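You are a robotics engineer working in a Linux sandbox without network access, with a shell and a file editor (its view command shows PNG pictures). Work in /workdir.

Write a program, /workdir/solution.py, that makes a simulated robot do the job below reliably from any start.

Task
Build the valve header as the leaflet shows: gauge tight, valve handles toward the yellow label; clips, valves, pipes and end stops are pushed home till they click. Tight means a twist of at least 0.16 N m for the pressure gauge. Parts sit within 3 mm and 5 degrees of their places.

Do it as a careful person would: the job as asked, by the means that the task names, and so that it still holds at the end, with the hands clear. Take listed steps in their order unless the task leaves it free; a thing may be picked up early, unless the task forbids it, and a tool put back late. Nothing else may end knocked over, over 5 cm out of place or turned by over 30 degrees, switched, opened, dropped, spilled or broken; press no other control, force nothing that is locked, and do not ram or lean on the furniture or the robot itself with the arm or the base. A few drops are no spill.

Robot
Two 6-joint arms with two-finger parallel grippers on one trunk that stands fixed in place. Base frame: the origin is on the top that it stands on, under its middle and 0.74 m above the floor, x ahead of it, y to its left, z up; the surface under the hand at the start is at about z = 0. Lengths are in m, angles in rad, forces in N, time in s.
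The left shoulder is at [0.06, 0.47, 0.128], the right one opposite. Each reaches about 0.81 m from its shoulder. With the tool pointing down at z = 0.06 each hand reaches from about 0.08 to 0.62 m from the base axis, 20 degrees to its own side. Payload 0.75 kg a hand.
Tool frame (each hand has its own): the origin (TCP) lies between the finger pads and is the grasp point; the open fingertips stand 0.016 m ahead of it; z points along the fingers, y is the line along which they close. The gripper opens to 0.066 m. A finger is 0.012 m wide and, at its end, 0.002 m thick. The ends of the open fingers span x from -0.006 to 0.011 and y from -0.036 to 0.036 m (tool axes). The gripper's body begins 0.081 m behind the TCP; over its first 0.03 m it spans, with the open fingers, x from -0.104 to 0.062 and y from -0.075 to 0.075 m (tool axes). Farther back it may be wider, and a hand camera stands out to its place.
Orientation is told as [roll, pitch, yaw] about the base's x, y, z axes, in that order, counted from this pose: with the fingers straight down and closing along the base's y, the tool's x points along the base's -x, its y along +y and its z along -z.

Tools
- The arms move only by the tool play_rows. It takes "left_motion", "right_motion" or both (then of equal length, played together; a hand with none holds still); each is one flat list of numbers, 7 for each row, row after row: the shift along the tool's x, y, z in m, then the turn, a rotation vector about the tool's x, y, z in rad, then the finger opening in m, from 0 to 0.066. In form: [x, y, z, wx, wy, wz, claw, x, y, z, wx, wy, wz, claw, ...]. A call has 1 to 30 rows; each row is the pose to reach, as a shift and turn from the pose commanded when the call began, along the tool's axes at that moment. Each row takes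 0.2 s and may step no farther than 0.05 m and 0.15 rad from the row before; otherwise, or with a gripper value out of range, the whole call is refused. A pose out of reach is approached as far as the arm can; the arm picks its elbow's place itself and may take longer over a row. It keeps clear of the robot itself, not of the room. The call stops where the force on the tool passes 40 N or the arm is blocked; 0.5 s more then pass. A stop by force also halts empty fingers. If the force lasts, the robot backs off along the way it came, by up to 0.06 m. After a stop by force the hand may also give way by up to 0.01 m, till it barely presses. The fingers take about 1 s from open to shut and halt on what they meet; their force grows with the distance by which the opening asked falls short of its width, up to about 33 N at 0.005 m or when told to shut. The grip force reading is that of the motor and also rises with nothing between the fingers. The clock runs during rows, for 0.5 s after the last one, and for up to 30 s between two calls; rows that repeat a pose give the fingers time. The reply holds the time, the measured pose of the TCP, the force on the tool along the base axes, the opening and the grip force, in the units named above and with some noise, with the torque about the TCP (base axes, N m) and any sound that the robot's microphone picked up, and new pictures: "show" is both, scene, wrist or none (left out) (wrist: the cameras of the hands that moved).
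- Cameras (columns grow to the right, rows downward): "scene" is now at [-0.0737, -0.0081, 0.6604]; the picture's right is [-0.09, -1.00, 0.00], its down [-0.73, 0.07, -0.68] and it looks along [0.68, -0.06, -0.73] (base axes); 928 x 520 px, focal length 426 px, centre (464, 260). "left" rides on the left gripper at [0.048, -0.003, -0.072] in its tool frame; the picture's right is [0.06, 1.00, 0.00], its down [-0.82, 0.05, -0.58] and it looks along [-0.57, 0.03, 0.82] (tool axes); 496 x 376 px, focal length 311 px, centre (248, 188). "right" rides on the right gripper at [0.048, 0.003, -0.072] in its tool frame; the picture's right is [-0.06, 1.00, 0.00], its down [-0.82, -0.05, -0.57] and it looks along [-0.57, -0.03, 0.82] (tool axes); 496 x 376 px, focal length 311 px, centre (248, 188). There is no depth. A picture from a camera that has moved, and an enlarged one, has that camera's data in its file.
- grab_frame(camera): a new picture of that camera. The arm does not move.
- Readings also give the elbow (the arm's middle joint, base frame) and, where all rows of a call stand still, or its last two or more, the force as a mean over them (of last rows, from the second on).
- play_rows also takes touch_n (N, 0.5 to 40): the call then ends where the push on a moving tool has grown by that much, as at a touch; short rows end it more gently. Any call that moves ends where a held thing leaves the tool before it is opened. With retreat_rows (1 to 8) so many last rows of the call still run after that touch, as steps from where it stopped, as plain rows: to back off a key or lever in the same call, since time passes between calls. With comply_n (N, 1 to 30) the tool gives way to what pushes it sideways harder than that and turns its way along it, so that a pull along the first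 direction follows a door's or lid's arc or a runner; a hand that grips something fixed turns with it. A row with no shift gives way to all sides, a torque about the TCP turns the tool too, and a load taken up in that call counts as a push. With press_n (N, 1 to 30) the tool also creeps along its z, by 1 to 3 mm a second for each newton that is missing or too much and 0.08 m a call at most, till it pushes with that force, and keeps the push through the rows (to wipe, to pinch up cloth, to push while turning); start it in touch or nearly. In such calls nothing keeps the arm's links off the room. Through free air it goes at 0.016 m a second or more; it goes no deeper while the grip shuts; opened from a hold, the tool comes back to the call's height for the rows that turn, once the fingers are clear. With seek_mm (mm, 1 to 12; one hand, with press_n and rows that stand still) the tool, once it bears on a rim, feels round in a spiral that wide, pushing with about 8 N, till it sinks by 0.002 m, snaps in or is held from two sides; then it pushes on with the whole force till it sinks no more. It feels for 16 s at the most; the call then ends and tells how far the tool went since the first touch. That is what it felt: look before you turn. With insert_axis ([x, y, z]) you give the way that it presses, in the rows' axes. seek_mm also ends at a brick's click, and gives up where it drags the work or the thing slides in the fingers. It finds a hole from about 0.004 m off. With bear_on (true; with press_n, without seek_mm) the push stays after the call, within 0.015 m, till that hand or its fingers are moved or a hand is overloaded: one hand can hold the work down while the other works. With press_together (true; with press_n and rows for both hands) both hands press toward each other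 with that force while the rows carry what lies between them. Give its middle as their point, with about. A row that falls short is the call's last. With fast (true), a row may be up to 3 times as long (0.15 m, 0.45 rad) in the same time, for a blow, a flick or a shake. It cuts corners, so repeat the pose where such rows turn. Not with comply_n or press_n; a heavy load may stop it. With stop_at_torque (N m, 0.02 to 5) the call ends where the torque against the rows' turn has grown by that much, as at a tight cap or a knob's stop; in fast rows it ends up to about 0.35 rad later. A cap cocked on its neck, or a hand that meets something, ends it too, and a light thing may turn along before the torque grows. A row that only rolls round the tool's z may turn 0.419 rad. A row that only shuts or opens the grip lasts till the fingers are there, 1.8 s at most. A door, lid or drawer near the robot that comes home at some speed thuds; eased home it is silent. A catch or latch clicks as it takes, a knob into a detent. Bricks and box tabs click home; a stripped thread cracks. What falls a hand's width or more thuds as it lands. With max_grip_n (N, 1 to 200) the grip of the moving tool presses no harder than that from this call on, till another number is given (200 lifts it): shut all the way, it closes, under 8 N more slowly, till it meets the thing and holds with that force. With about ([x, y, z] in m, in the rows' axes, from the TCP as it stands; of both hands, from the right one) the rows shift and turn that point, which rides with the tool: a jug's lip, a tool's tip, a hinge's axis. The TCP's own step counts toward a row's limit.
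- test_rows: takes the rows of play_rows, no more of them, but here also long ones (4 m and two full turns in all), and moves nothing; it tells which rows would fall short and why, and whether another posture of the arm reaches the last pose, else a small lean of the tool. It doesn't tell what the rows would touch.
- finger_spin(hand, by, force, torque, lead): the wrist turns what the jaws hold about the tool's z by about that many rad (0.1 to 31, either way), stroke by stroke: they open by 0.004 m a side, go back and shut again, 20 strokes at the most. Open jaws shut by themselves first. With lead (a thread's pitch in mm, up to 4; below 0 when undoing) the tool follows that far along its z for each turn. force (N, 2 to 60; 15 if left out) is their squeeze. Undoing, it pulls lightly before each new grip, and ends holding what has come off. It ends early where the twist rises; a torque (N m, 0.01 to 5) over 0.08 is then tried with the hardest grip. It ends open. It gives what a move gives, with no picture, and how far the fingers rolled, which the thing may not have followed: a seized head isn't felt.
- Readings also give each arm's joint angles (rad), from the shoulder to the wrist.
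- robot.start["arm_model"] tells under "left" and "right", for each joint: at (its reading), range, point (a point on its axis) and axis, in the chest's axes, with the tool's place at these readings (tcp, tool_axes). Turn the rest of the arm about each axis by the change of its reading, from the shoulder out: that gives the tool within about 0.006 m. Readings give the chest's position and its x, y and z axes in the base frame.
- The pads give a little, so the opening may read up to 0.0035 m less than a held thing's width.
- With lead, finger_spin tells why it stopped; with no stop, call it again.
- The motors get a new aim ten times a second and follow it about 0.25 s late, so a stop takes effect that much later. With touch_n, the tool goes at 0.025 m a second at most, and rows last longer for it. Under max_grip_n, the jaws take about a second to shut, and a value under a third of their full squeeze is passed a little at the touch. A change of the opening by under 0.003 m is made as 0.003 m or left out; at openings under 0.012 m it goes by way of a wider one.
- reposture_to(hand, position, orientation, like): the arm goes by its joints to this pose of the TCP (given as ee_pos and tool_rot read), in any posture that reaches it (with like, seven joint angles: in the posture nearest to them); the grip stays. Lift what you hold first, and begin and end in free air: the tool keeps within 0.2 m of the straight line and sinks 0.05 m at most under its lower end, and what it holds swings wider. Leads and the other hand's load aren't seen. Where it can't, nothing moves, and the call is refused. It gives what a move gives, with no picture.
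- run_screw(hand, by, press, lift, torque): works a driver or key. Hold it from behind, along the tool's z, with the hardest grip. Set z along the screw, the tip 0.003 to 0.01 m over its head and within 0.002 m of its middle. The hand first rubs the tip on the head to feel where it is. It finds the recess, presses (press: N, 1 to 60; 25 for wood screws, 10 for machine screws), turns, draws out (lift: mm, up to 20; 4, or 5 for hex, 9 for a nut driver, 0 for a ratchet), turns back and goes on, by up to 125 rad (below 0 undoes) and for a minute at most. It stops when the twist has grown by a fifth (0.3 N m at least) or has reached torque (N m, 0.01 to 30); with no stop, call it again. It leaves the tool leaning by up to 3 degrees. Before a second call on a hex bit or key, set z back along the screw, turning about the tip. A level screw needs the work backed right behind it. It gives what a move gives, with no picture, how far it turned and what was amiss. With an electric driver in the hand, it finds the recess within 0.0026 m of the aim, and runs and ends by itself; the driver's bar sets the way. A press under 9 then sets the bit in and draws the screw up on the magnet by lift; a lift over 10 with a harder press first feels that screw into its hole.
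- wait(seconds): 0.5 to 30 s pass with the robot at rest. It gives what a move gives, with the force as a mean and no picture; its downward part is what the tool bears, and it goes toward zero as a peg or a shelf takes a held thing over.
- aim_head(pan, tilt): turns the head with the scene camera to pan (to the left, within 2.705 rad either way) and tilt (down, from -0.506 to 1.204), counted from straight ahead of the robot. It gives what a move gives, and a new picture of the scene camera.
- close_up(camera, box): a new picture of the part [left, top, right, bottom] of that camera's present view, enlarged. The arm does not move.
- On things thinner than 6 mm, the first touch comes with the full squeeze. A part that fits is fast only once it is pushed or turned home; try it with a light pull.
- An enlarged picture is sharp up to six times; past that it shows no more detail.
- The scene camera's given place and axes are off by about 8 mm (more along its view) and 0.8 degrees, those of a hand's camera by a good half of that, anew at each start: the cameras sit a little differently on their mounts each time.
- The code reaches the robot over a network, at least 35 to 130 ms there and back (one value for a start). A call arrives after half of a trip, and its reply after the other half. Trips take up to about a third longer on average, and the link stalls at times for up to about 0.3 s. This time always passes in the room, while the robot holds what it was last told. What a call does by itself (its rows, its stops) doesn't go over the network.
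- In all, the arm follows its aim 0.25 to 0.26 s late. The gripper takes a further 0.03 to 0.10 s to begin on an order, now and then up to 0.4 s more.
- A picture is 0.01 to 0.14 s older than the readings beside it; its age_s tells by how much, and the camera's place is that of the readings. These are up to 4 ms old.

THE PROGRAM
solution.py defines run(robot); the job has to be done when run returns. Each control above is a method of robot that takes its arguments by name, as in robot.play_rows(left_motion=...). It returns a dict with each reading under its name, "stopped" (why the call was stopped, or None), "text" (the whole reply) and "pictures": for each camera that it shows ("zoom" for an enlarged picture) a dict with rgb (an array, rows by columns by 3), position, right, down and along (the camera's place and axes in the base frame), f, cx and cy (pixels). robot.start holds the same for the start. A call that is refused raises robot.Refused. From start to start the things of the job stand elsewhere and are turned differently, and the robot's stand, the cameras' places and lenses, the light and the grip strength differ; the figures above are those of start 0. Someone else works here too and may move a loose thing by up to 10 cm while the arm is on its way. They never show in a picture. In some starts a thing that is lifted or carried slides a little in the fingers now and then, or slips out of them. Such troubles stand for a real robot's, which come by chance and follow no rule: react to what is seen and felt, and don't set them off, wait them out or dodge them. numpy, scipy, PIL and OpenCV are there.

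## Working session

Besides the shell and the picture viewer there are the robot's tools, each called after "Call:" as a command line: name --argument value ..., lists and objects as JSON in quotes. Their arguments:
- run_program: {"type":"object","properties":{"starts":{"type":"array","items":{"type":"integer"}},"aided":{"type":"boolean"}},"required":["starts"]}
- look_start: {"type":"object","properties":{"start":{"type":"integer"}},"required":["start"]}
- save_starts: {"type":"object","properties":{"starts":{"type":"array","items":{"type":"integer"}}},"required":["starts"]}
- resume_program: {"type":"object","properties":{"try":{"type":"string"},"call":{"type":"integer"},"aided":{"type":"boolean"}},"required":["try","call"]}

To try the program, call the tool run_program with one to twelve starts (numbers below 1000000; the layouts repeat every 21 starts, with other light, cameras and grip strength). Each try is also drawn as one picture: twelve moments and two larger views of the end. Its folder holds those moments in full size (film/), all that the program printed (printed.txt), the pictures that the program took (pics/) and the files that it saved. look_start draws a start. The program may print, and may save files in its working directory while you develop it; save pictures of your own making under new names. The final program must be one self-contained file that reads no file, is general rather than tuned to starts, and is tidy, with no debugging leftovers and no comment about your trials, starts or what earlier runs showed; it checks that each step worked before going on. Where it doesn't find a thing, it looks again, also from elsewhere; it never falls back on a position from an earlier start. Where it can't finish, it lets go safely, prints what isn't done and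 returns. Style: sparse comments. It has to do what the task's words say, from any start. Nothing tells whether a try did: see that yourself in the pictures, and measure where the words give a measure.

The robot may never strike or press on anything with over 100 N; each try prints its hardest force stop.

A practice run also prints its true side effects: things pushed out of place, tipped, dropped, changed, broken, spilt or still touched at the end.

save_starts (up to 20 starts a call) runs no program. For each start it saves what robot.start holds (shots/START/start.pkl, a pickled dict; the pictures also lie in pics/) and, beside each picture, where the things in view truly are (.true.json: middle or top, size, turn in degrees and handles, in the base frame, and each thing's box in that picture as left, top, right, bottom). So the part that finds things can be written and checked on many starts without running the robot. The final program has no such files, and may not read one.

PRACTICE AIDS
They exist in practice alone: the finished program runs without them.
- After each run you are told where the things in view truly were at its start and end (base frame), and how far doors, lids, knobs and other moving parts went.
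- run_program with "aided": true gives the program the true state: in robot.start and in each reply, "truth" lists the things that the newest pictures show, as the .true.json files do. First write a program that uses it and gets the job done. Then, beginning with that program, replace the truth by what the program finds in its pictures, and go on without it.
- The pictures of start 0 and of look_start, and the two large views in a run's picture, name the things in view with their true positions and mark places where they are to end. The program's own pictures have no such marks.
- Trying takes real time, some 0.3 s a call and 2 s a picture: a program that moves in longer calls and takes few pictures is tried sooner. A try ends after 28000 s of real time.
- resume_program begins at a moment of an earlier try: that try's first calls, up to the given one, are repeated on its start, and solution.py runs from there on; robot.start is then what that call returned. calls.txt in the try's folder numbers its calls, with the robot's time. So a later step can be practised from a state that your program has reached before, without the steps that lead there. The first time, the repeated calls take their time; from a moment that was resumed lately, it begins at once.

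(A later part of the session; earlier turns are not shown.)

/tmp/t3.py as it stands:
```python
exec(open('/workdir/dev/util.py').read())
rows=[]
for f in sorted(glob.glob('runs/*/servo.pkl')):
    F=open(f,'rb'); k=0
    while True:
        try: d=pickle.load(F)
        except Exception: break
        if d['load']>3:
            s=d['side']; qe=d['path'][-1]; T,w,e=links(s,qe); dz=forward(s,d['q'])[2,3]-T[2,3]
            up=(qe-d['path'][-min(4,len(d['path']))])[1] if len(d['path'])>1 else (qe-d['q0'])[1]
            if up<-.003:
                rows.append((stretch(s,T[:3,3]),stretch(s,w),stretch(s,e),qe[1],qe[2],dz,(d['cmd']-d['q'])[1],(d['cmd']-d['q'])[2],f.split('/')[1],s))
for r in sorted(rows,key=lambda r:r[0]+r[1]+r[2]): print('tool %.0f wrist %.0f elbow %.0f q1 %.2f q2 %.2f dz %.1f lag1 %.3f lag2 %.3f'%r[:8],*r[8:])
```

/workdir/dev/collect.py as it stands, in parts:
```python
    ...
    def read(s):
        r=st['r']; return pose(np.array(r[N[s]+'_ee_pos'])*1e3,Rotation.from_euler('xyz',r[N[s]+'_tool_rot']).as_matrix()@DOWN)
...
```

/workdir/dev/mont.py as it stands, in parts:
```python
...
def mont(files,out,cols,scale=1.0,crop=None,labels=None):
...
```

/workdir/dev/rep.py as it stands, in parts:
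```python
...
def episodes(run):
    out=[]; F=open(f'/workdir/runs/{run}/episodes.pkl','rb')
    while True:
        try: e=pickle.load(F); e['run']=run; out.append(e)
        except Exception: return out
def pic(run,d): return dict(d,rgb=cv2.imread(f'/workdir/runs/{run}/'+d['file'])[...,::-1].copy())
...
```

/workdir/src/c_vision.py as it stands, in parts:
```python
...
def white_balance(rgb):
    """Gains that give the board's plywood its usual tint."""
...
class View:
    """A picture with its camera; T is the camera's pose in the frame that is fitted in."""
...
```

```bash
cd /workdir && cat src/i_job.py
```

```text
# ---------------------------------------------------------------- the job

ORDER = ['header', 'first clip', 'second clip', 'gauge', 'blue valve', 'white valve', 'red valve',
         'red pipe', 'white pipe', 'blue pipe', 'red stop', 'white stop', 'blue stop']
SEAT = {'header': 43.5, 'clip': 44.5, 'gauge': 18.5, 'valve': 16.5, 'pipe': 43.5, 'stop': 69.5}
DEPTH = {'header': 26., 'clip': 7.5, 'gauge': 6., 'valve': 16.5, 'pipe': 18.5, 'stop': 15.5}
SUNK = {'header': 4.5, 'clip': 4.8, 'gauge': 3.3, 'valve': 11., 'pipe': 11., 'stop': 11.}
HOVER = 6.


class Job:
    def __init__(self, robot):
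        self.robot, self.bench = robot, Bench()
        self.hands = [Hand(robot, side) for side in (LEFT, RIGHT)]
        self.hands[0].other, self.hands[1].other = self.hands[::-1]
        self.eyes = Eyes(robot, self.bench, self.hands)
        self.current, self.failed = None, []

    def travel(self, hand, T, opening=None):
        q, room = hand.solve(T)
        if room < -.05:
            raise Trouble('out of reach')
        obstacles = self.bench.shape(hand.held) + hand.other.shape()
        hand.follow(route(hand, q, obstacles, hand.width if opening is None else opening), opening)

    def park(self, hand):
        if not hand.parked():
            self.travel(hand, park_pose(hand.side))

    def prepare(self):
        for hand in self.hands:
            hand.rest_at(inverse(hand.side, park_pose(hand.side))[0])
        self.eyes.find_bench()
        middle = self.bench.mount[:3, 3]
        for hand in self.hands:
            shots, s = [], hand.side
            for at, lean, yaw, opening in (((-60, -120, 200), (0, 0), 0, OPEN), ((-10, -40, 170), (.1, .5), .9, 44),
                                           ((0, -130, 150), (.4, .4), -.3, 28)):
                R = frame([lean[0], lean[1] * s, -1], -heading(yaw * s))
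                self.travel(hand, pose(middle + np.array(at) * [1, s, 1], R), opening)
                shots.append((self.robot.grab_frame(camera=hand.name)['pictures'][hand.name], hand.q, hand.width))
            self.eyes.calibrate(hand, shots)
            self.park(hand)

    def goals(self, part):
        bench = self.bench
        if part.kind == 'header':
            return [bench.mount @ pose(SEAT['header'] * Z)]
        if part.kind == 'clip':
            places = [bench.mount @ pose([0, y, SEAT['clip']]) for y in (-SADDLE_Y, SADDLE_Y)]
            return [T for T in places if not any(p.kind == 'clip' and p.home and norm((p.T - T)[:3, 3]) < 20 for p in bench.parts)]
        header = bench['header'].T
        if part.kind == 'gauge':
            return [header @ pose([0, STUD_Y, SEAT['gauge']])]
        kinds = ['valve', 'pipe', 'stop']
        return [header @ pose([0, SPIGOT_Y[part.colour], sum(SEAT[k] for k in kinds[:kinds.index(part.kind) + 1])])]

    def planner(self, part):
        """The plan for the part that is being fitted; any other is only set aside."""
        if part is self.current:
            goals = self.goals(part)
        else:
            foot = np.r_[part.centre()[:2], apply(part.T, part.skin)[:, 2].min()]
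            goals = [shifted(part.T, spot - foot) for spot in free_spots(self.bench, part) if norm(spot - foot) > 70]
        return Planner(self.bench, self.hands, part, goals, [goals[0] @ FLIP] * (part.kind == 'header'), self.failed)

    def in_the_way(self, part):
        """The loose neighbour without which the part could be taken."""
        loose = [p for p in self.bench.parts if p is not part and not p.home and p.T is not None]
        for other in sorted(loose, key=lambda p: norm(p.centre() - part.centre()) - p.radius)[:3]:
            T, other.T = other.T, None
            try:
                self.planner(part).pick()
                return other
            except Blocked:
                pass
            finally:
                other.T = T
        raise Trouble(f'the {part.name} cannot be taken as it lies')

    def opening(self, hand, tool, width, part):
        """How wide the fingers can open round a part without touching its neighbours."""
        q = hand.solve(np.array([tool @ pose(-back * Z) for back in (0, 10, 25)]))[0]
        others = self.bench.shape(part)
        choices = np.minimum(width + np.linspace(SPARE, SNUG, 3), OPEN)
        return max(choices, key=lambda w: clearance(others, hand.points(q, w), RADII + WARY, 1).min() + w / 6)

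    def pick(self, part):
        """Takes the part with the grip that the plan for it begins with."""
        planner = self.planner(part)
        hand, G, width, hand.firm = planner.pick()
        self.park(hand.other)
        self.failed.append((hand.side, part.T @ G))
        self.grasp(hand, part, G, width)
        if part.weight > HEAVY:
            hand.slide(shifted(hand.pose(), planner.drag(hand, hand.pose(), hand.width)), 6)
            part.T = hand.pose() @ inv(hand.grip)
        self.raise_part(hand)
        self.check_hold(hand)
        self.failed.pop()
        return hand

    def grasp(self, hand, part, G, width):
        eyes = self.eyes
        self.travel(hand, part.T @ G @ pose(-BACK * Z), self.opening(hand, part.T @ G, width, part))
        for back in (BACK, 22):
            if back < BACK:
                hand.slide(part.T @ G @ pose(-back * Z), 15)
            eyes.locate(hand, without=part)
            view = hand.view(part.centre(), part.radius + 12)
            score, T = eyes.spot(view, part, eyes.carried(hand), part.T, .75 if back == BACK else .35)
            if score < .25:
                raise Trouble(f'the {part.name} is not to be seen')
            before, part.T = part.T, eyes.ends(view, part, T, eyes.carried(hand))
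            if unlike(part, before, part.T) > 1:
                raise Trouble(f'the {part.name} does not lie as thought')
        hand.reach(part.T @ G, 8, 2)
        hand.jaws(0)
        skew = part.kind == 'clip' and abs(G[1, 1]) > .7
        if not (20 if skew else width) - 3.5 < hand.width + 1.2 < width + 3.5:
            raise Trouble(f'the grip on the {part.name} missed')
        hand.held, hand.grip, hand.span = part, inv(part.T) @ hand.pose(), hand.width
        hand.grip = hand.grip @ pose((inv(hand.grip) @ G)[1, 3] * Y)
        if skew and hand.width < 23:
            hand.grip = turn(swing(hand.grip[:3, 1], G[1, 1] * Y), apply(hand.grip, PAD)) @ hand.grip

    def check_hold(self, hand):
        if hand.width < hand.span - 8:
            hand.lose()
        if hand.held is None:
            raise Trouble('it slipped out of the fingers')
        self.eyes.check_grip(hand)

    def raise_part(self, hand):
        """Lifts the gripped part; if it stays down, lets go of it and trusts the arm with less."""
        part, T = hand.held, hand.pose()
        hand.load = part.weight
        if not hand.lift(lift_of(part)):
            if part.weight > HEAVY:
                hand.loaded_reach = max(600., min(hand.loaded_reach, stretch(hand.side, T[:3, 3])) - 20)
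            hand.trim[:] = 0
            hand.slide(T, 4)
            self.release(hand)
            raise Trouble('it does not come up')

    def release(self, hand):
        part = hand.held
        part.T = hand.pose() @ inv(hand.grip)
        hand.held, hand.load = None, 0.
        hand.jaws(self.opening(hand, hand.pose(), hand.width + 1.5, part))
        self.withdraw(hand)

    def withdraw(self, hand):
        """Draws the open fingers back from what lies between them."""
        T = hand.pose()
        back, inward = -T[:3, 2], unit((shoulder(hand.side) - T[:3, 3]) * [1, 1, 0])
        for v in (BACK * back, 35 * back, 30 * back + 15 * inward, 30 * Z, 20 * back):
            if hand.can_slide(shifted(T, v)):
                hand.slide(shifted(T, v), 10)
                break
        if hand.astray:
            hand.rest_at(hand.q)

    def bring_over(self, hand, T):
        self.travel(hand, T @ hand.grip)
        self.check_hold(hand)
        self.eyes.locate(hand)

    def put_down(self, hand, T):
        self.bring_over(hand, shifted(T, lift_of(hand.held) * Z))
        hand.slide(shifted(T, 6 * Z) @ hand.grip, 10)
        hand.slide(shifted(T, -3 * Z) @ hand.grip, 1.5, learn=False)
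        hand.bear(0)
        self.release(hand)

    def align(self, hand, goal, height):
        """Brings the held part to a height over its goal; returns the tool's pose for the goal."""
        part = hand.held
        want = shifted(goal, height * Z)
        tool = want @ hand.grip
        for _ in range(3):
            hand.slide(tool, 6)
            T, _ = self.eyes.held_pose(hand, want[:3, 3], 150 if part.kind == 'header' else 35)
            if part.round:
                want = pose(want[:3, 3], frame(want[:3, 2], T[:3, 0]))
            v, w = gap(T, want)
            tool = want @ inv(T) @ hand.pose()
            if norm(v[:2]) < 1.3 and abs(v[2]) < 3 and norm(w) < 1.5 * DEG:
                break
        return shifted(tool, -height * Z)

    def enter(self, hand, goal):
        """Lowers the held part into its seat, feeling for it if it lands on the rim; returns the tool's pose there."""
        depth = DEPTH[hand.held.kind]
        self.bring_over(hand, shifted(goal, (depth + HOVER + 10) * Z))
        for _ in range(3):
            tool = self.align(hand, goal, depth + HOVER)
            height = lambda: (hand.pose() - tool)[2, 3]
            hand.slide(shifted(tool, (depth + 3) * Z), 1.5)
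            hand.slide(shifted(tool, (depth - 9) * Z), 1.5, learn=False)
            for radius in (1.3, 2.4, 3.5):
                if height() > depth - 2.7:
                    hand.stir(shifted(tool, (depth - 8) * Z), radius)
            if height() < depth - 2.7:
                hand.slide(shifted(hand.pose(), -(height() + 1) * Z), 2.5, learn=False)
                if height() < SUNK[hand.held.kind]:
                    return tool
            hand.slide(shifted(hand.pose(), (depth + HOVER + 4 - height()) * Z), 4)
            self.check_hold(hand)
        raise Trouble('it does not go in')

    def push(self, hand, lowest):
        """Pushes down ever harder till something snaps, or till the tool has sunk too far."""
        force = 7.
        for reading in (23, 30, 34, 37, 42, None):
            if 'snap' in hand.heard or hand.pose()[2, 3] < lowest or hand.bear(force) or reading is None:
                break
            force += np.clip((reading - hand.force[2]) / 1.45, 1.5, 10)
        hand.bear(0)
        return 'snap' in hand.heard

    def press(self, hand, part):
        """Presses a part home with the tips of the shut fingers."""
        top = apply(part.T, part.skin)[:, 2].max()
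        tip = np.r_[part.T[:2, 3], top]
        turns = [rot(lean * DEG * heading(a)) @ rot(yaw * Z) @ DOWN for lean in (0, 10, 20)
                 for a in np.arange(0, 2 * PI, PI / 4 if lean else 7) for yaw in np.arange(0, 2 * PI, PI / 6)]
        tools = np.array([pose(tip - R @ TIP, R) for R in turns])
        cost = self.planner(part).rate(hand, tools, np.full(len(tools), -SPARE), True, look=True) + 8 * (1 + tools[:, 2, 2])
        if not np.isfinite(cost.min()):
            return False
        tool = tools[cost.argmin()]
        self.travel(hand, shifted(tool, 22 * Z), 0)
        self.eyes.locate(hand)
        hand.reach(shifted(tool, 5 * Z), 5)
        hand.slide(shifted(tool, -5 * Z), 1.5, learn=False)
        done = self.push(hand, tool[2, 3] - 16)
        self.withdraw(hand)
        return done

    def screw(self, part):
        """Turns the gauge tight in half turns, holding it from above by its faces."""
        pinch, options = apply(part.T, [.8, 0, 42]), []
        for hand, lean, face in itertools.product(self.hands, (0, 3, 6, 9), (-1, 1)):
            outward = unit((pinch - shoulder(hand.side)) * [1, 1, 0])
            R = frame(np.tan(lean * DEG) * outward - Z, face * part.T[:3, 1])
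            tool = pose(pinch - R[:, 2] * PAD[2], R)
            q, room = hand.solve(np.array([tool @ turn(a * Z) for a in np.linspace(0, PI, 9)]))
            if room.min() > .1 and np.abs(np.diff(q, axis=0)).max() < 1:
                options.append((self.planner(part).rate(hand, tool[None], np.array([OPEN]), True, look=True)[0] + lean / 2, hand, tool))
        cost, hand, tool = min(options, key=lambda o: o[0], default=(np.inf, None, None))
        if not np.isfinite(cost):
            raise Trouble('no grip to turn it with')
        self.park(hand.other)
        self.grasp(hand, part, inv(part.T) @ tool, 22.5)
        hand.held = None
        for stroke in range(10):
            hand.bear(2)
            start = hand.q[5]
            twist = hand.twist(PI)
            part.T = part.T @ turn(-abs(hand.q[5] - start) * Z) @ pose(-.75 * Z)
            hand.bear(0)
            hand.jaws(OPEN)
            if twist > TIGHT:
                break
            hand.send([hand.aim @ turn(-PI * Z)])
            hand.jaws(0)
        self.withdraw(hand)
        if twist < TIGHT:
            raise Trouble('it does not come tight')

    def fit_part(self, hand, goal):
        part = hand.held
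        hand.heard, hand.firm = '', False
        tool = self.enter(hand, goal)
        done = part.kind in ('header', 'gauge') or self.push(hand, tool[2, 3] - 4)
        self.release(hand)
        part.T = goal
        if part.kind == 'gauge':
            self.screw(part)
        part.home = done or self.press(hand, part)
        if not part.home:
            part.T, part.lead = goal @ UPEND.get(part.kind, np.eye(4)), .3
            raise Trouble('it does not snap home')

    def advance(self, part):
        """Takes the part one step on: to its place, or to where it can be taken anew."""
        hand = next((h for h in self.hands if h.held is not None), None)
        if hand is None:
            if part.T is None:
                self.search(part)
            try:
                hand = self.pick(part)
            except Blocked:
                hand = self.pick(self.in_the_way(part))
        T, twin, final = self.planner(hand.held).put(hand, hand.firm)
        hand.grip = twin @ hand.grip
        (self.fit_part if final and hand.held is part else self.put_down)(hand, T)

    def search(self, part):
        """Looks for a part that the head does not see with the hand cameras."""
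        for hand, (x, y) in itertools.product(self.hands, ((380, 380), (480, 260), (480, 60), (370, 120))):
            self.park(hand.other)
            self.travel(hand, pose([x, -y * hand.side, 260], frame([.45, .25 * hand.side * (y < 300), -1], -X)), OPEN)
            view = self.eyes.locate(hand)
            score, T = self.eyes.spot(view, part, self.eyes.carried(hand))
            if score > .2:
                view = hand.view(part.centre(T), part.radius + 20)
                score, T = self.eyes.spot(view, part, self.eyes.carried(hand), T)
            if score > FOUND:
                return self.eyes.note(part, self.eyes.ends(view, part, T, self.eyes.carried(hand)), view.eye)
        raise Trouble(f'the {part.name} is not to be found')

    def clear(self):
        """Takes the empty hands out of the way and looks at the bench."""
        for hand in self.hands:
            if hand.held is None:
                self.park(hand)
        self.eyes.survey()

    def recover(self, part):
        for hand in self.hands:
            if hand.width < hand.span - 8:
                hand.lose()
            if hand.held is not None and not hand.load:
                self.release(hand)
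            if hand.held is not None:
                return hand.rise(25)
            if hand.astray or clearance(self.bench.shape(), hand.points(hand.q[None], hand.width), RADII)[0] < 12:
                hand.jaws(hand.width + SPARE)
                self.withdraw(hand)
        self.clear()
        if part.T is not None and not self.eyes.inspect(part, part.T):
            part.T = None

    def install(self, part):
        self.current, self.failed, faults = part, [], 0
        for _ in range(20):
            try:
                if faults:
                    faults = 0
                    self.recover(part)
                self.advance(part)
            except (Trouble, self.robot.Refused, np.linalg.LinAlgError) as why:
                print(f'{part.name}: {why}')
                faults += 1
            if part.home:
                self.clear()
                return self.eyes.seated(part)
        raise Trouble(f'the {part.name} could not be fitted')

    def give_up(self):
        """Sets down whatever is held and takes the hands away."""
        self.current = None
        for hand in self.hands:
            try:
                if hand.held is not None:
                    T, twin, _ = self.planner(hand.held).put(hand, True)
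                    hand.grip = twin @ hand.grip
                    self.put_down(hand, T)
                self.park(hand)
            except (Trouble, self.robot.Refused) as why:
                print(f'{hand.name} hand: {why}')


def run(robot):
    job = Job(robot)
    try:
        job.prepare()
        for name in ORDER:
            job.install(job.bench[name])
    except (Trouble, robot.Refused) as why:
        print(why)
        job.give_up()
    missing = [name for name in ORDER if not job.bench[name].home]
    print('Not done: ' + ', '.join(missing) if missing else 'The valve header is built.')
```

```bash
cd /workdir && cat dev/tail.py dev/full.py dev/rep.py dev/x.py dev/util.py dev/S dev/layout.py; ls runs shots | head -80
```

```text
# ======== DEV
import pickle, time, os, traceback, json
np.set_printoptions(precision=1,suppress=True,linewidth=200)
LOGF=open('log.txt','w'); T00=time.time()
def log(*a): print(f'[{PX.n}]',*a,file=LOGF,flush=True)
class Proxy:
    n=0; truth=None; clock=0
    def bind(s,r,n0): s.r=r; s.start=r.start; s.Refused=r.Refused; s.n=n0; s.n0=n0; s.wait_t=0
    def __getattr__(s,k):
        if k.startswith('__') or k=='r': raise AttributeError(k)
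        def call(**kw):
            t=time.time(); rep=getattr(s.r,k)(**kw); s.n+=1; s.wait_t+=time.time()-t
            s.clock=rep.get('clock',s.clock)
            if rep.get('truth'): s.truth=rep['truth']
            for cam,pic in (rep.get('pictures') or {}).items():
                name=f'p{s.n:04d}_{cam}.png'; cv2.imwrite(name,np.ascontiguousarray(pic['rgb'][...,::-1]),[cv2.IMWRITE_PNG_COMPRESSION,1]); pic['file']=name; PICS.append({a:b for a,b in pic.items() if a!='rgb'})
            odd=[l for l in rep['text'].splitlines() if l.strip() and not l.startswith(('left_','right_','clock','chest','head pan','left joints','right joints','truth','stopped','stops so far')) and 'pics/' not in l and k not in ('close_up','grab_frame')]
            if odd or rep['stopped']: log('   !',k,(rep['stopped'] or '')[:110],odd)
            return rep
        return call
    def __reduce__(s): return (getpx,())
def getpx(): return PX
PX=Proxy(); PICS=[]
def draw(view,items,others=None):
    im=np.ascontiguousarray((view.rgb[...,::-1]*255).astype(np.uint8))
    for i,sh in enumerate(items):
        e=Edges(view,sh,others,2000)
        for u,b in zip(e.uv,e.border): cv2.circle(im,tuple((u*8).astype(int)),6,[(0,255,0),(255,0,255)][i%2] if b else (0,160,255),-1,cv2.LINE_AA,3)
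    return im
def tru(part):
    th=PX.truth or []
    th=th['things'] if isinstance(th,dict) else th
    c=[t for t in th if part.kind in t['name'] and (part.colour or '') in t['name'] and 'mount' not in t['name'] and 'board' not in t['name']]
    c=sorted(c,key=lambda t:-t['centre'][2] if not(part.home) else norm(np.array(t['centre'])*1e3-part.centre()))[:1]
    return ' '.join(f"true{np.array(t['centre'])*1e3} {t['yaw']} {t['tilt']}" for t in c)
def wrap(cls,name,after=None,before=None):
    f=getattr(cls,name)
    def g(*a,**k):
        b=before(*a,**k) if before else None
        r=f(*a,**k)
        if after: after(r,b,*a,**k)
        return r
    setattr(cls,name,g)
def D(A,B): v,w=gap(A,B); return f'{v}{w/DEG}'
LAST=[]
wrap(Fit,'__init__',lambda r,b,s,*a,**k:(LAST.append(s),LAST.__delitem__(slice(0,-4))))
def snap(tag,fit):
    for i,v in enumerate(fit.views): cv2.imwrite(f'o{PX.n:04d}_{tag}{i}.jpg',draw(v,[fit.shape.at(fit.T)],fit.others))
wrap(Eyes,'locate',lambda r,b,s,h,*a,**k:(log('  locate',h.name,'%.2f n%d'%(LAST[-1].score,LAST[-1].count),D(b,h.pose())),snap('loc',LAST[-1])),lambda s,h,*a,**k:h.pose())
wrap(Eyes,'calibrate',lambda r,b,s,h,*a:log('lens',h.name,D(lens(h.side),h.lens),h.error[:6]/DEG,h.error[6:9]))
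def _spot(r,b,s,view,part,hidden,T=None,*a):
    if T is not None:
        log('  spot',part.name,'%.2f'%r[0],r[1] is not None and D(T,r[1]))
        if r[1] is not None: cv2.imwrite(f'o{PX.n:04d}_spot.jpg',draw(view,[part.shape.at(r[1])],hidden))
wrap(Eyes,'spot',_spot)
wrap(Eyes,'check_grip',lambda r,b,s,h,*a:(log('  grip %.2f w%.1f'%(r,h.width),D(inv(b),inv(h.grip)),tru(h.held)),snap('grip',LAST[-1])),lambda s,h,*a:h.grip)
wrap(Eyes,'held_pose',lambda r,b,s,h,spot,*a:(log('  held %.2f'%r[1],'off',r[0][:3,3]-spot,'tilt',r[0][:2,2]/DEG,'yaw %.1f'%(np.arctan2(r[0][1,0],r[0][0,0])/DEG),'dgrip',D(inv(b),inv(h.grip)),tru(h.held)),log('     fits',[round(f.score,2) for f in LAST[-4:]],[(f.S@f.x)[:3] for f in LAST[-3:]]),snap('heldA',LAST[-4]),snap('heldB',LAST[-1])),lambda s,h,*a:h.grip)
wrap(Planner,'pick',lambda r,b,s:log('plan',s.part.name,r[0].name,'w',r[2],'firm',r[3],'cost %.1f'%s.total,'z',(s.part.T@r[1])[:3,2]*10,'at',s.part.centre(),'%.0fs'%(time.time()-b)),lambda s:time.time())
wrap(Planner,'put',lambda r,b,s,h,f:log(' put',r[2],r[0][:3,3],'z',(r[0]@r[1]@h.grip)[:3,2]*10,'%.0fs'%(time.time()-b)),lambda *a:time.time())
wrap(Hand,'slide',lambda r,b,s,T,*a,**k:log('    slide',D(T,s.pose()),'F',s.force,'load %.1f'%s.load))
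wrap(Hand,'jaws',lambda r,b,s,o,**k:log('    jaws',o,'-> %.1f'%s.width,s.reply[s.name+'_finger_force']))
SERVO=open('servo.pkl','wb')
wrap(Hand,'follow',lambda r,b,s,path,*a,**k:(pickle.dump(dict(side=s.side,q0=b[0],c0=b[1],path=np.array(path),cmd=inverse(s.side,s.aim)[0],q=s.q,load=s.load,trim=b[2],force=s.force,held=s.held and s.held.name),SERVO),SERVO.flush()),lambda s,*a,**k:(s.q,inverse(s.side,s.aim)[0],s.trim.copy()))
wrap(Hand,'bear',lambda r,b,s,f:log('    bear',f,D(b,s.pose()),'F',s.force,s.heard),lambda s,f:s.pose())
wrap(Hand,'stir',lambda r,b,s,T,rad:log('    seek',rad,D(T,s.pose()),'F',s.force))
wrap(Hand,'twist',lambda r,b,s,*a:log('    twist %.2f q5 %.2f -> %.2f z %.1f'%(r,b,s.q[5],s.pose()[2,3])),lambda s,*a:s.q[5])
wrap(Eyes,'ends',lambda r,b,s,v,p,*a:p.kind=='valve' and log('  ends',p.name,'%.2f %.2f lead %.2f'%(LAST[-2].score,LAST[-1].score,p.lead),r[:3,2]*10))
wrap(Eyes,'seated',lambda r,b,s,p:(log('NOTE seated',p.name,'%.2f %.2f'%(LAST[-2].score,r.score),D(b,r.T),tru(p)),snap('seat',r)),lambda s,p:p.T)
def _bench(r,b,s):
    log('mount',s.bench.mount[:3,3],'clutter',[c.c[0] for c in s.bench.clutter])
    for p in s.bench.parts: log(' ',p.name,p.T is not None and (p.centre(),p.T[:3,2]*10))
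    cv2.imwrite('o0000_bench.jpg',draw(s.wide,[s.bench.shape()]))
wrap(Eyes,'find_bench',_bench)
def save(job,tag,extra=None):
    for v in [job.eyes.wide]+[h.wide for h in job.hands]: v.fields={}; v.stuff=v.rgb=v.smooth=v.raw=v.lines=None
    for h in job.hands: h.reply={}
    pickle.dump((PX.n,todict(job),extra),open(f'state{PX.n}.pkl','wb')); log('SAVED',tag,PX.n,'t=%.0f real=%.0f robot=%.0f'%(PX.clock,time.time()-T00,PX.wait_t))
CL={c.__name__:c for c in (Job,Eyes,Hand,Bench,Part,Shape,View,Grips)}
def todict(o,memo=None):
    memo={} if memo is None else memo
    if id(o) in memo: return memo[id(o)]
    if o is PX: return '<robot>'
    if type(o).__name__ in CL:
        d=memo[id(o)]={'__cls':type(o).__name__}
        d.update({k:todict(v,memo) for k,v in vars(o).items() if k not in ('grips','marks')}); return d
    if isinstance(o,list): l=memo[id(o)]=[]; l+=[todict(v,memo) for v in o]; return l
    return o
def fromdict(o,memo):
    if id(o) in memo: return memo[id(o)]
    if isinstance(o,str) and o=='<robot>': return PX
    if isinstance(o,dict) and '__cls' in o:
        x=memo[id(o)]=object.__new__(CL[o['__cls']]); x.marks=None
        vars(x).update({k:fromdict(v,memo) for k,v in o.items() if k!='__cls'}); return x
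    if isinstance(o,list): l=memo[id(o)]=[]; l+=[fromdict(v,memo) for v in o]; return l
    return o
def load(robot,path):
    robot=getattr(robot,'r',robot)
    n,d,extra=pickle.load(open(path,'rb')); PX.bind(robot,n); job=fromdict(d,{})
    for p,new in zip(job.bench.parts,make_parts()):
        vars(p).update({k:v for k,v in vars(new).items() if k not in vars(p) or k in('shape','skin','rests','twins','middle','radius')})
    job.hands[0].other,job.hands[1].other=job.hands[::-1]
    for o,new in zip([job]+job.hands,[{'failed':[]}]+[dict(astray=False,loaded_reach=655.,span=h.width,firm=True) for h in job.hands]): vars(o).update({k:v for k,v in new.items() if k not in vars(o)})
    JOB.append(job)
    return job,extra
EPI=open('episodes.pkl','wb'); JOB=[]; DEPTH_=[0]
wrap(View,'__init__',lambda r,b,s,pic,gain=1.:setattr(s,'src',({a:b for a,b in pic.items() if a!='rgb'},gain)))
def light(job):
    b=job.bench; cam=lambda v:v and dict(T=v.T,f=v.f,centre=v.centre,size=v.size)
    return dict(board=b.board,mount=b.mount,clutter=[c.arrays for c in b.clutter],parts=[{k:v for k,v in vars(p).items() if k in('T','home','lead')} for p in b.parts],
      hands=[dict({k:v for k,v in vars(h).items() if k not in('robot','other','reply','wide','held')},held=h.held and h.held.name,wide=cam(getattr(h,'wide',None))) for h in job.hands],
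      eyes=dict({k:v for k,v in vars(job.eyes).items() if k not in ('robot','bench','hands','wide')},wide=cam(getattr(job.eyes,'wide',None))))
def enc(a):
    if isinstance(a,View): return ('View',a.src,a.T)
    if isinstance(a,Part): return ('Part',a.name)
    if isinstance(a,Hand): return ('Hand',a.name)
    if isinstance(a,Shape): return ('Shape',a.arrays)
    if isinstance(a,dict): return ('Pic',{k:v for k,v in a.items() if k!='rgb'})
    if isinstance(a,(list,tuple)): return ('List',[enc(x) for x in a])
    return ('',a)
def record(name):
    f=getattr(Eyes,name)
    def g(s,*a,**k):
        if DEPTH_[0]: return f(s,*a,**k)
        head=pickle.dumps((light(JOB[0]),[enc(x) for x in a],{n:enc(x) for n,x in k.items()})); i=len(PICS); DEPTH_[0]=1
        try: return f(s,*a,**k)
        finally: DEPTH_[0]=0; pickle.dump(dict(name=name,n=PX.n,head=head,pics=PICS[i:],truth=PX.truth),EPI); EPI.flush()
    setattr(Eyes,name,g)
for name in ('find_bench','calibrate','locate','spot','ends','check_grip','held_pose','inspect','survey','seated'): record(name)
wrap(Job,'__init__',lambda r,b,s,*a:JOB.append(s))
class Done(BaseException): pass
def print(*a,**k):
    if k: return __import__('builtins').print(*a,**k)
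    log('PRINT',*a); FAULTS.append(a)
    if len(FAULTS)>MAXF: raise Done
FAULTS=[]; MAXF=8
def run(robot):
    PX.bind(robot,0)
    try: main(PX)
    except Done: log('DONE')
    except Exception: s=traceback.format_exc(); log(s); print(s[-200:],flush=True)
    log('END t=%.0f real=%.0f robot=%.0f'%(PX.clock,time.time()-T00,PX.wait_t))
def finish(job):
    for name in ORDER:
        part=job.bench[name]
        if not part.home:
            job.install(part); save(job,name)
def leaflet_pose(job):
    c=job.bench.clutter[-1 if job.bench.clutter[0].c[0][2]<50 else 0].c[0]; h=job.hands[int(c[1]<0)]; r=np.random.default_rng(1); best=None
    for _ in range(4000):
        e=np.array([r.uniform(330,480),c[1]+r.uniform(-220,220),r.uniform(220,400)])
        T=pose(e,frame(c-e,r.normal(size=3)))@inv(h.lens); q,room=h.solve(T)
        if room>.15 and T[2,3]>150 and clearance(job.bench.shape(),h.points(q[None],OPEN),RADII+WARY)[0]>15:
            s=unit(e-c)@np.array([.86,0,.5])
            if best is None or s>best[0]: best=(s,T)
    return h,best
def leaflet(job):
    h,best=leaflet_pose(job)
    try:
        if best: job.travel(h,best[1],OPEN); cv2.imwrite('leaflet.png',h.view().raw[...,::-1])
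    except Trouble as e: log('leaflet',e)
    job.park(h)
def main(robot):
    job=Job(robot); job.prepare(); leaflet(job); save(job,'prep'); finish(job)
exec(open('/workdir/dev/util.py').read())
import types, os
def episodes(run):
    out=[]; F=open(f'/workdir/runs/{run}/episodes.pkl','rb')
    while True:
        try: e=pickle.load(F); e['run']=run; out.append(e)
        except Exception: return out
def pic(run,d): return dict(d,rgb=cv2.imread(f'/workdir/runs/{run}/'+d['file'])[...,::-1].copy())
class Out(Exception): pass
class Player:
    Refused=KeyError
    def __init__(s,e): s.e=e; s.i=0; s.start=pickle.load(open('/workdir/shots/0/start.pkl','rb'))
    def nxt(s,key):
        if s.i>=len(s.e['pics']): raise Out
        s.i+=1; return {'pictures':{key:pic(s.e['run'],s.e['pics'][s.i-1])}}
    def grab_frame(s,camera): return s.nxt(camera)
    def close_up(s,**k): return s.nxt('zoom')
    def aim_head(s,**k): return s.nxt('scene')
def cam(d):
    if d is None: return None
    v=object.__new__(View); vars(v).update(d); return v
def restore(e):
    L,a,k=pickle.loads(e['head']); job=Job(Player(e)); b=job.bench
    b.board,b.mount=L['board'],L['mount']; b.clutter=[Shape(arrays=c) for c in L['clutter']]
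    for p,d in zip(b.parts,L['parts']): vars(p).update(d)
    for h,d in zip(job.hands,L['hands']): vars(h).update(d); h.held=h.held and b[h.held]; h.wide=cam(h.wide)
    vars(job.eyes).update(L['eyes']); job.eyes.wide=cam(job.eyes.wide)
    def dec(x):
        if x[0]=='View': v=View(pic(e['run'],x[1][0]),x[1][1]); v.T=x[2]; return v
        if x[0]=='Part': return b[x[1]]
        if x[0]=='Hand': return job.hands[x[1]=='right']
        if x[0]=='Shape': return Shape(arrays=x[1])
        if x[0]=='Pic': return pic(e['run'],x[1])
        if x[0]=='List': return [dec(y) for y in x[1]]
        return x[1]
    return job,[dec(x) for x in a],{n:dec(x) for n,x in k.items()}
def replay(e):
    job,a,k=restore(e); return job,a,getattr(job.eyes,e['name'])(*a,**k)
def ep(run,n,name=None): return [e for e in episodes(run) if e['n']==n and name in (None,e['name'])][0]
def things(e):
    t=e['truth'] or []; return t['things'] if isinstance(t,dict) else t
def D(A,B): v,w=gap(A,B); return f'{v.round(1)}{(w/DEG).round(1)}'
def main(robot):
    job,_=load(robot,'/workdir/runs/035_start0/state571.pkl'); finish(job)
import sys,glob,json,pickle,time
sys.path.insert(0,'/workdir/dev')
for f in sorted(glob.glob('/workdir/src/*.py')): exec(compile(open(f).read(),f,'exec'))
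from mont import mont
np.set_printoptions(precision=2,suppress=True,linewidth=170)
def loadpic(f):
    d=json.load(open(f[:-4]+'.json')); d['rgb']=cv2.imread(f)[...,::-1].copy(); return d
def draw(view,items,others=None,k=1,gamma=1):
    im=cv2.resize(np.ascontiguousarray((255*(view.raw[...,::-1]/255.)**gamma).astype(np.uint8)),None,fx=k,fy=k,interpolation=cv2.INTER_CUBIC)
    for i,sh in enumerate(items):
        e=Edges(view,sh,others,2000)
        for u,b in zip(e.uv,e.border): cv2.circle(im,tuple(((u+.5)*k*8-4).astype(int)),7,[(0,255,0),(255,0,255),(255,255,0)][i%3] if b else (0,160,255),-1,cv2.LINE_AA,3)
    return im
NAME={-1:'left',1:'right'}
def readT(r,s): return pose(np.array(r[NAME[s]+'_ee_pos'])*1e3,Rotation.from_euler('xyz',r[NAME[s]+'_tool_rot']).as_matrix()@DOWN)
def readq(r,s): return np.delete(np.array(r[NAME[s]+'_joint angles']),2)
def truth(s): return {(t['name'],i):t for i,t in enumerate(json.load(open(f'/workdir/shots/{s}/pics/000_scene.true.json'))['things'])}
#!/bin/bash
for d in /workdir/runs/$1*/; do echo "== $(basename $d)"; grep -E '^\[[0-9]+\] (plan| put|PRINT|SAVED|END|DONE|   !|    seek|NOTE)|Error|Trouble' $d/log.txt | grep -v "heard: snap\|went since" | cut -c1-${W:-130} | tail -${2:-60}; done
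exec(open("/workdir/dev/util.py").read())
class FakeRobot:
    def __init__(s,st): s.start=pickle.load(open(f'/workdir/shots/{st}/start.pkl','rb'))
def alltruth(st):
    out={}
    for k in (st,st+21):
        if k<40:
            for c in ('scene','left','right'):
                for t in json.load(open(f'/workdir/shots/{k}/pics/000_{c}.true.json'))['things']:
                    out[t['name'],round(t['centre'][0],2) if 'clip' in t['name'] else 0,round(t['centre'][1],1) if 'clip' in t['name'] else 0]=t
    return list(out.values())
def bench_of(st):
    b=Bench(); tr=alltruth(st); get=lambda n:[t for t in tr if n in t['name']]
    C=lambda t:np.array(t['centre'])*1e3
    my=C(get('header mount')[0])[1]; M=b.board=b.mount=pose([425,my,14]); t=get('leaflet')[0]
    b.clutter=[TRAY.at(M@pose([-125,445,-14])),LEAFLET.at(pose(C(t)*[1,1,0],rot(Z*(t['yaw']-90)*DEG)))]
    clips=get('clip')
    for p in b.parts:
        t=clips.pop() if p.kind=='clip' and clips else ([x for x in get(p.kind) if (p.colour or '') in x['name'] and (p.kind!='header' or 'brass' in x['name'])]+[None])[0]
        if t is None or (p.kind=='clip' and 'clip' not in t['name']): print('missing',st,p.name); continue
        yaw,tilt=t['yaw']*DEG,t['tilt']*DEG; R=rot(Z*yaw)
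        if p.kind=='header': R=rot(Z*(yaw-PI/2)); mid=[0,-9,8.5]
        elif p.kind=='clip': R=rot(Z*(yaw+PI/2)); mid=[0,0,9.5]
        elif p.kind=='pipe': mid=[0,0,42.5]
        elif p.kind=='stop': R=R@rot(X*tilt); mid=[0,0,11]
        elif p.kind=='gauge': mid=[0,0,35]; R=frame(heading(yaw-PI/2),-Z) if t['tilt']>45 else rot(Z*(yaw-PI/2))
        else:
            mid=[6.6,0,31]; R=rot(Z*(yaw-PI/2))
            if t['tilt']>45:
                a=heading(yaw+PI/2); a=a*np.sin(tilt)+Z*abs(np.cos(tilt))*np.sign(a[0]); R=frame(a,heading(yaw)-.29*Z)
        p.T=pose(C(t)-R@mid,R)
        if p.kind!='pipe': p.T=b.settled(p,p.T,-Z)
    return b
def make_job(st):
    job=Job(FakeRobot(st)); job.bench=job.eyes.bench=bench_of(st)
    for h in job.hands: h.q=h.solve(park_pose(h.side))[0]
    return job
if __name__=='__main__':
  for st in map(int,sys.argv[1:]):
    job=make_job(st); b=job.bench; line=f'{st} my{b.mount[1,3]:.0f}'; t0=time.time()
    for n in ORDER[:int(__import__('os').environ.get('N',13))]:
        p=job.current=b[n]; gs=job.goals(p); line+=' |'+(n[0]+n.split()[-1][0] if ' ' in n else n[:2]); done=False
        try:
            if p.T is None: raise Trouble('?')
            for k in range(5):
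                pl=job.planner(p); h,G,w,firm=pl.pick()
                if k==0: line+=f' {pl.total:.0f}:'
                h.q=route(h,h.solve(p.T@G@pose(-BACK*Z))[0],b.shape(),w+SPARE)[-1]
                h.grip,h.width,h.held=G,w,p; h.q=h.solve(p.T@G)[0]; h.follow=lambda path,*a,h=h,**k:setattr(h,'q',path[-1]); h.q=h.solve(shifted(p.T@G,pl.drag(h,p.T@G,w) if p.weight>3 else 0))[0]; p.T=h.pose()@inv(G); h.load=p.weight
                if p.weight>3: line+='[%.0f]'%stretch(h.side,h.pose()[:3,3])
                h.q=h.solve(shifted(p.T@G,Z*lift_of(p)))[0]
                T,twin,done=pl.put(h,firm); G=h.grip=twin@G; line+=f'{h.name[0]}{w:.0f}'+('' if done else '>')
                path=route(h,h.solve(shifted(T@G,Z*lift_of(p)))[0],b.shape(p),w); h.load=0
                if p.weight>3: line+='(z%.0f to %.0f %.0f)'%(h.pose(path)[:,2,3].max(),*T[:2,3])
                if done: line+='/%.0f/%.1f'%(np.degrees(np.arccos(-(T@G)[2,2])),h.solve(T@G)[0][2])
                p.T=T; h.held=None; h.q=h.solve(T@G@pose(-BACK*Z))[0]
                if done: break
        except Trouble as e:
            line+=' FAIL('+str(e)[:9]+')'+(str(p.centre().round()) if p.T is not None else '')
            for h in job.hands: h.held=None; h.q=h.solve(park_pose(h.side))[0]
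        if not done: p.T=gs[0]
        p.home=True
    print(line,f'{time.time()-t0:.0f}s',flush=True)
runs:
002_start1
004_start0
005_start0
006_start1
006_start10
006_start11
006_start2
006_start21
006_start3
006_start4
006_start5
006_start6
006_start7
006_start8
006_start9
007_start0
008_start0
009_start0
010_start0
010_start21
011_start0
012_start13
012_start14
012_start15
012_start16
013_start0
013_start2
014_start2
015_start2
016_start2
017_start2
018_start2
019_start2
020_start2
021_start2
022_start2
023_start2
024_start2
025_start2
026_start2
027_start2
028_start2
029_start2
030_start0
030_start1
030_start7
030_start9
031_start0
031_start1
031_start7
031_start9
032_start0
033_start0
034_start0
035_start0
035_start1
035_start18
035_start19
036_start0
037_start44
037_start45
037_start46
037_start47
037_start49
037_start51
037_start52
037_start60

shots:
0
1
10
11
12
13
14
15
16
17
```

```bash
cd /workdir && for s in 44 46 47 49 51 52 60; do echo "== $s"; grep -E "mount|clip \(|clip False|gauge \(|gauge False| False$" runs/037_start$s/log.txt | head -8 | cut -c1-170; ls runs/037_start$s/p00[0-2]*.png | head -30 | xargs -n1 basename | tr '\n' ' '; echo; done; cat dev/mont.py; cat dev/t3.py
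```

```text
== 44
[18] mount [435.  64.  14.] clutter [array([213.5, 156.8, 135.8]), array([307.2, 510. ,   1.5])]
[18]   gauge (array([361.8, 375. ,  26.4]), array([ 5.1,  8.6, -0.1]))
[18]   first clip False
[18]   second clip False
p0003_scene.png p0004_zoom.png p0005_zoom.png p0006_zoom.png p0007_zoom.png p0008_zoom.png p0009_zoom.png p0010_zoom.png p0011_zoom.png p0012_zoom.png p0013_zoom.png p0014_zoom.png p0015_zoom.png p0016_zoom.png p0017_zoom.png p0018_zoom.png p0020_left.png p0022_left.png p0024_left.png p0027_right.png p0029_right.png 
== 46
[18] mount [439.   38.4  14. ] clutter [array([199.4, 133.5, 135.8]), array([314.3, 483.9,   1.5])]
[18]   gauge (array([529.2, 190.7,  26.6]), array([-6.6,  7.5, -0.1]))
[18]   first clip False
[18]   second clip False
p0003_scene.png p0004_zoom.png p0005_zoom.png p0006_zoom.png p0007_zoom.png p0008_zoom.png p0009_zoom.png p0010_zoom.png p0011_zoom.png p0012_zoom.png p0013_zoom.png p0014_zoom.png p0015_zoom.png p0016_zoom.png p0017_zoom.png p0018_zoom.png p0020_left.png p0022_left.png p0024_left.png p0027_right.png p0029_right.png 
== 47
[16] mount [428.7  35.4  14. ] clutter [array([229. , 108.8, 135.8]), array([312.1, 484.8,   1.5])]
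[16]   gauge (array([628.5, 147. ,  26.3]), array([-10. ,   0.9,   0.1]))
[16]   first clip (array([273.8, 315.5,   9.9]), array([-5.1,  8.6,  0. ]))
[16]   second clip False
p0003_scene.png p0004_zoom.png p0005_zoom.png p0006_zoom.png p0007_zoom.png p0008_zoom.png p0009_zoom.png p0010_zoom.png p0011_zoom.png p0012_zoom.png p0013_zoom.png p0014_zoom.png p0015_zoom.png p0016_zoom.png p0018_left.png p0020_left.png p0022_left.png p0025_right.png p0027_right.png p0029_right.png 
== 49
[16] mount [429.5  55.8  14. ] clutter [array([213.4,  33. , 135.8]), array([303.1, 501.4,   1.5])]
[16]   gauge (array([601.9, 366.4,  52.2]), array([ 0.2, -0. , 10. ]))
[16]   first clip (array([543. , 348.6,  26.2]), array([ 0.1, -0.2, 10. ]))
[16]   second clip (array([634.6,  29.9,  26.2]), array([-0.1, -0. , 10. ]))
[73]   spot first clip 0.00 False
p0003_scene.png p0004_zoom.png p0005_zoom.png p0006_zoom.png p0007_zoom.png p0008_zoom.png p0009_zoom.png p0010_zoom.png p0011_zoom.png p0012_zoom.png p0013_zoom.png p0014_zoom.png p0015_zoom.png p0016_zoom.png p0018_left.png p0020_left.png p0022_left.png p0025_right.png p0027_right.png p0029_right.png 
== 51
[16] mount [429.9  51.7  14. ] clutter [array([198.9,  12.1, 135.8]), array([309.6, 500.2,   1.5])]
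[16]   gauge (array([578.2, 301.2,  26.5]), array([ 9.5,  3.1, -0.2]))
[16]   first clip (array([524.7, 179.8,  26.4]), array([ 0. , -0.2, 10. ]))
[16]   second clip (array([632.4, -25.1,  26.1]), array([-0. ,  0.1, 10. ]))
p0003_scene.png p0004_zoom.png p0005_zoom.png p0006_zoom.png p0007_zoom.png p0008_zoom.png p0009_zoom.png p0010_zoom.png p0011_zoom.png p0012_zoom.png p0013_zoom.png p0014_zoom.png p0015_zoom.png p0016_zoom.png p0018_left.png p0020_left.png p0022_left.png p0025_right.png p0027_right.png p0029_right.png 
== 52
[15] mount [429.4  50.3  14. ] clutter [array([196.3,  51. , 135.7]), array([306.7, 498.4,   1.5])]
[15]   gauge (array([586. , 191.9,  26.3]), array([-8.9,  4.6, -0. ]))
[15]   first clip (array([603.2, 246.4,  26.2]), array([-0. , -0.1, 10. ]))
[15]   second clip False
[15]   blue stop False
p0003_scene.png p0004_zoom.png p0005_zoom.png p0006_zoom.png p0007_zoom.png p0008_zoom.png p0009_zoom.png p0010_zoom.png p0011_zoom.png p0012_zoom.png p0013_zoom.png p0014_zoom.png p0015_zoom.png p0017_left.png p0019_left.png p0021_left.png p0024_right.png p0026_right.png p0028_right.png 
== 60
[16] mount [440.2  -4.6  14. ] clutter [array([211.1,  69.4, 135.7]), array([317.2, 442.9,   1.5])]
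[16]   gauge (array([616.5, 305.5,  52.2]), array([ 0.2,  0. , 10. ]))
[16]   first clip (array([644.8, 236.4,  26.2]), array([-0. , -0.1, 10. ]))
[16]   second clip (array([ 623.6, -214.4,   26.1]), array([-0.1,  0. , 10. ]))
p0003_scene.png p0004_zoom.png p0005_zoom.png p0006_zoom.png p0007_zoom.png p0008_zoom.png p0009_zoom.png p0010_zoom.png p0011_zoom.png p0012_zoom.png p0013_zoom.png p0014_zoom.png p0015_zoom.png p0016_zoom.png p0018_left.png p0020_left.png p0022_left.png p0025_right.png p0027_right.png p0029_right.png 
import sys, cv2, numpy as np
FIT=__name__=='__main__'
def mont(files,out,cols,scale=1.0,crop=None,labels=None):
    import os; ims=[]; files=[f for f in files if not isinstance(f,str) or os.path.exists(f)]
    for i,f in enumerate(files):
        im=cv2.imread(f) if isinstance(f,str) else f.copy()
        if crop: im=im[crop[1]:crop[3],crop[0]:crop[2]]
        im=cv2.resize(im,None,fx=scale,fy=scale,interpolation=cv2.INTER_AREA if scale<1 else cv2.INTER_CUBIC)
        if scale>0 and im.shape[1]>scale*620: im=cv2.resize(im,None,fx=scale*600/im.shape[1],fy=scale*600/im.shape[1],interpolation=cv2.INTER_AREA) if isinstance(f,str) and FIT else im
        t=labels[i] if labels else (f[-22:] if isinstance(f,str) else str(i))
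        cv2.putText(im,t,(3,14),0,0.45,(0,0,0),3); cv2.putText(im,t,(3,14),0,0.45,(0,255,255),1)
        ims.append(im)
    h=max(i.shape[0] for i in ims); w=max(i.shape[1] for i in ims)
    rows=(len(ims)+cols-1)//cols
    M=np.zeros((rows*h,cols*w,3),np.uint8)
    for k,im in enumerate(ims):
        M[k//cols*h:k//cols*h+im.shape[0],k%cols*w:k%cols*w+im.shape[1]]=im
    cv2.imwrite(out,M)
if __name__=='__main__':
    mont(sys.argv[4:],sys.argv[1],int(sys.argv[2]),float(sys.argv[3]))
exec(open("/workdir/dev/util.py").read())
from scipy.optimize import least_squares
rows=[]
for st in (13,14,15,16):
    log=pickle.load(open(f'/workdir/runs/012_start{st}/log.pkl','rb'))
    for e in log:
        if e['tag'] in('look','move','fingers') and e['cmd'] is not None:
            s=e['side']; r=e['r']; q=inverse(s,readT(r,s))[0]; qc=inverse(s,e['cmd'])[0]; J=jacobian(s,q); J[:3]/=1e3
            W=np.r_[r[NAME[s]+'_force'],r[NAME[s]+'_torque']]
            T=forward(s,q+1e-4*np.eye(7,6,-1)); body=T[:,2,3]-100*T[:,2,2]; lever=(body[0]-body[1:])*10
            if e['tag']=='look': rows.append((J,W,lever,q-qc,q,np.sign(qc-e['q0'])))
J=np.array([r[0] for r in rows]); W=np.array([r[1] for r in rows]); lev=np.array([r[2] for r in rows]); dq=np.array([r[3] for r in rows]); way=np.array([r[5] for r in rows])
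tau=np.einsum('nij,ni->nj',J,W); tp=np.einsum('nij,ni->nj',J[:,:3],W[:,:3])
for j in range(6):
    A=np.c_[dq[:,j],lev[:,j],way[:,j]]; c=np.linalg.lstsq(A,tau[:,j],rcond=None)[0]; print(j,c,np.std(tau[:,j]),np.std(tau[:,j]-A@c))
print(np.corrcoef(np.c_[tau,tp[:,4]].T))
print(W[:8]); print(J[0])
print('----')
Q=np.array([r[4] for r in rows])
Jw=J[:,:3,:3].copy()
sides=[]
for st in (13,14,15,16):
    for e in pickle.load(open(f'/workdir/runs/012_start{st}/log.pkl','rb')):
        if e['tag']=='look': sides.append(e['side'])
for i,(q,s) in enumerate(zip(Q,sides)):
    w=links(s,q+1e-4*np.eye(4,6,-1))[1]; Jw[i]=(w[1:]-w[0]).T*10
for name,JJ in (('wrist',Jw),('tcp',J[:,:3,:3])):
  tau=np.einsum('nij,ni->nj',JJ,W[:,:3])
  for j in range(3):
    A=np.c_[dq[:,:3],lev[:,j],way[:,:3]]; c=np.linalg.lstsq(A,tau[:,j],rcond=None)[0]; print(name,j,c,'%.2f %.2f'%(np.std(tau[:,j]),np.std(tau[:,j]-A@c)))
print('====')
def model(p,JJ):
    t=p[:3]*(dq[:,:3]-np.r_[0,p[3:5]]*lev[:,:3]); H=JJ.transpose(0,2,1)@JJ+p[5]**2*np.eye(3)
    return (JJ@np.linalg.solve(H,t[...,None]))[...,0]
r=least_squares(lambda p:(model(p,Jw)-W[:,:3]).ravel(),[50,190,100,.045,.023,.1]); print(np.round(r.x*[1,1,1,1e3,1e3,1e3],1),r.fun.std(),W[:,:3].std())
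for q in ([.75,.96,.78,0,.6,0],[.75,.66,1.24,0,.6,0],[.75,.3,1.5,0,.6,0]):
    w=links(1,np.array(q)+1e-4*np.eye(4,6,-1))[1]; JJ=(w[1:]-w[0]).T*10; A=JJ@np.linalg.inv(JJ.T@JJ+r.x[5]**2*np.eye(3))*r.x[:3]/100
    print(q,'Fr',heading(.75)@A,'Fz',A[2])
```

```bash
cd /workdir && cat > /tmp/a.py <<'E'
exec(open('/workdir/dev/rep.py').read())
ims=[]
for s in (44,46,47,52):
    e=episodes(f'037_start{s}')[0]
    P=[pic(e['run'],d) for d in e['pics'][:4]]
    g=white_balance(P[1]['rgb'])
    for p in P[2:4]:
        v=View(p,g); ims.append((v.rgb[...,::-1]*255).astype(np.uint8))
mont(ims,'/tmp/m.png',2,.8)
E
python3 /tmp/a.py
```

```text
(no output)
```

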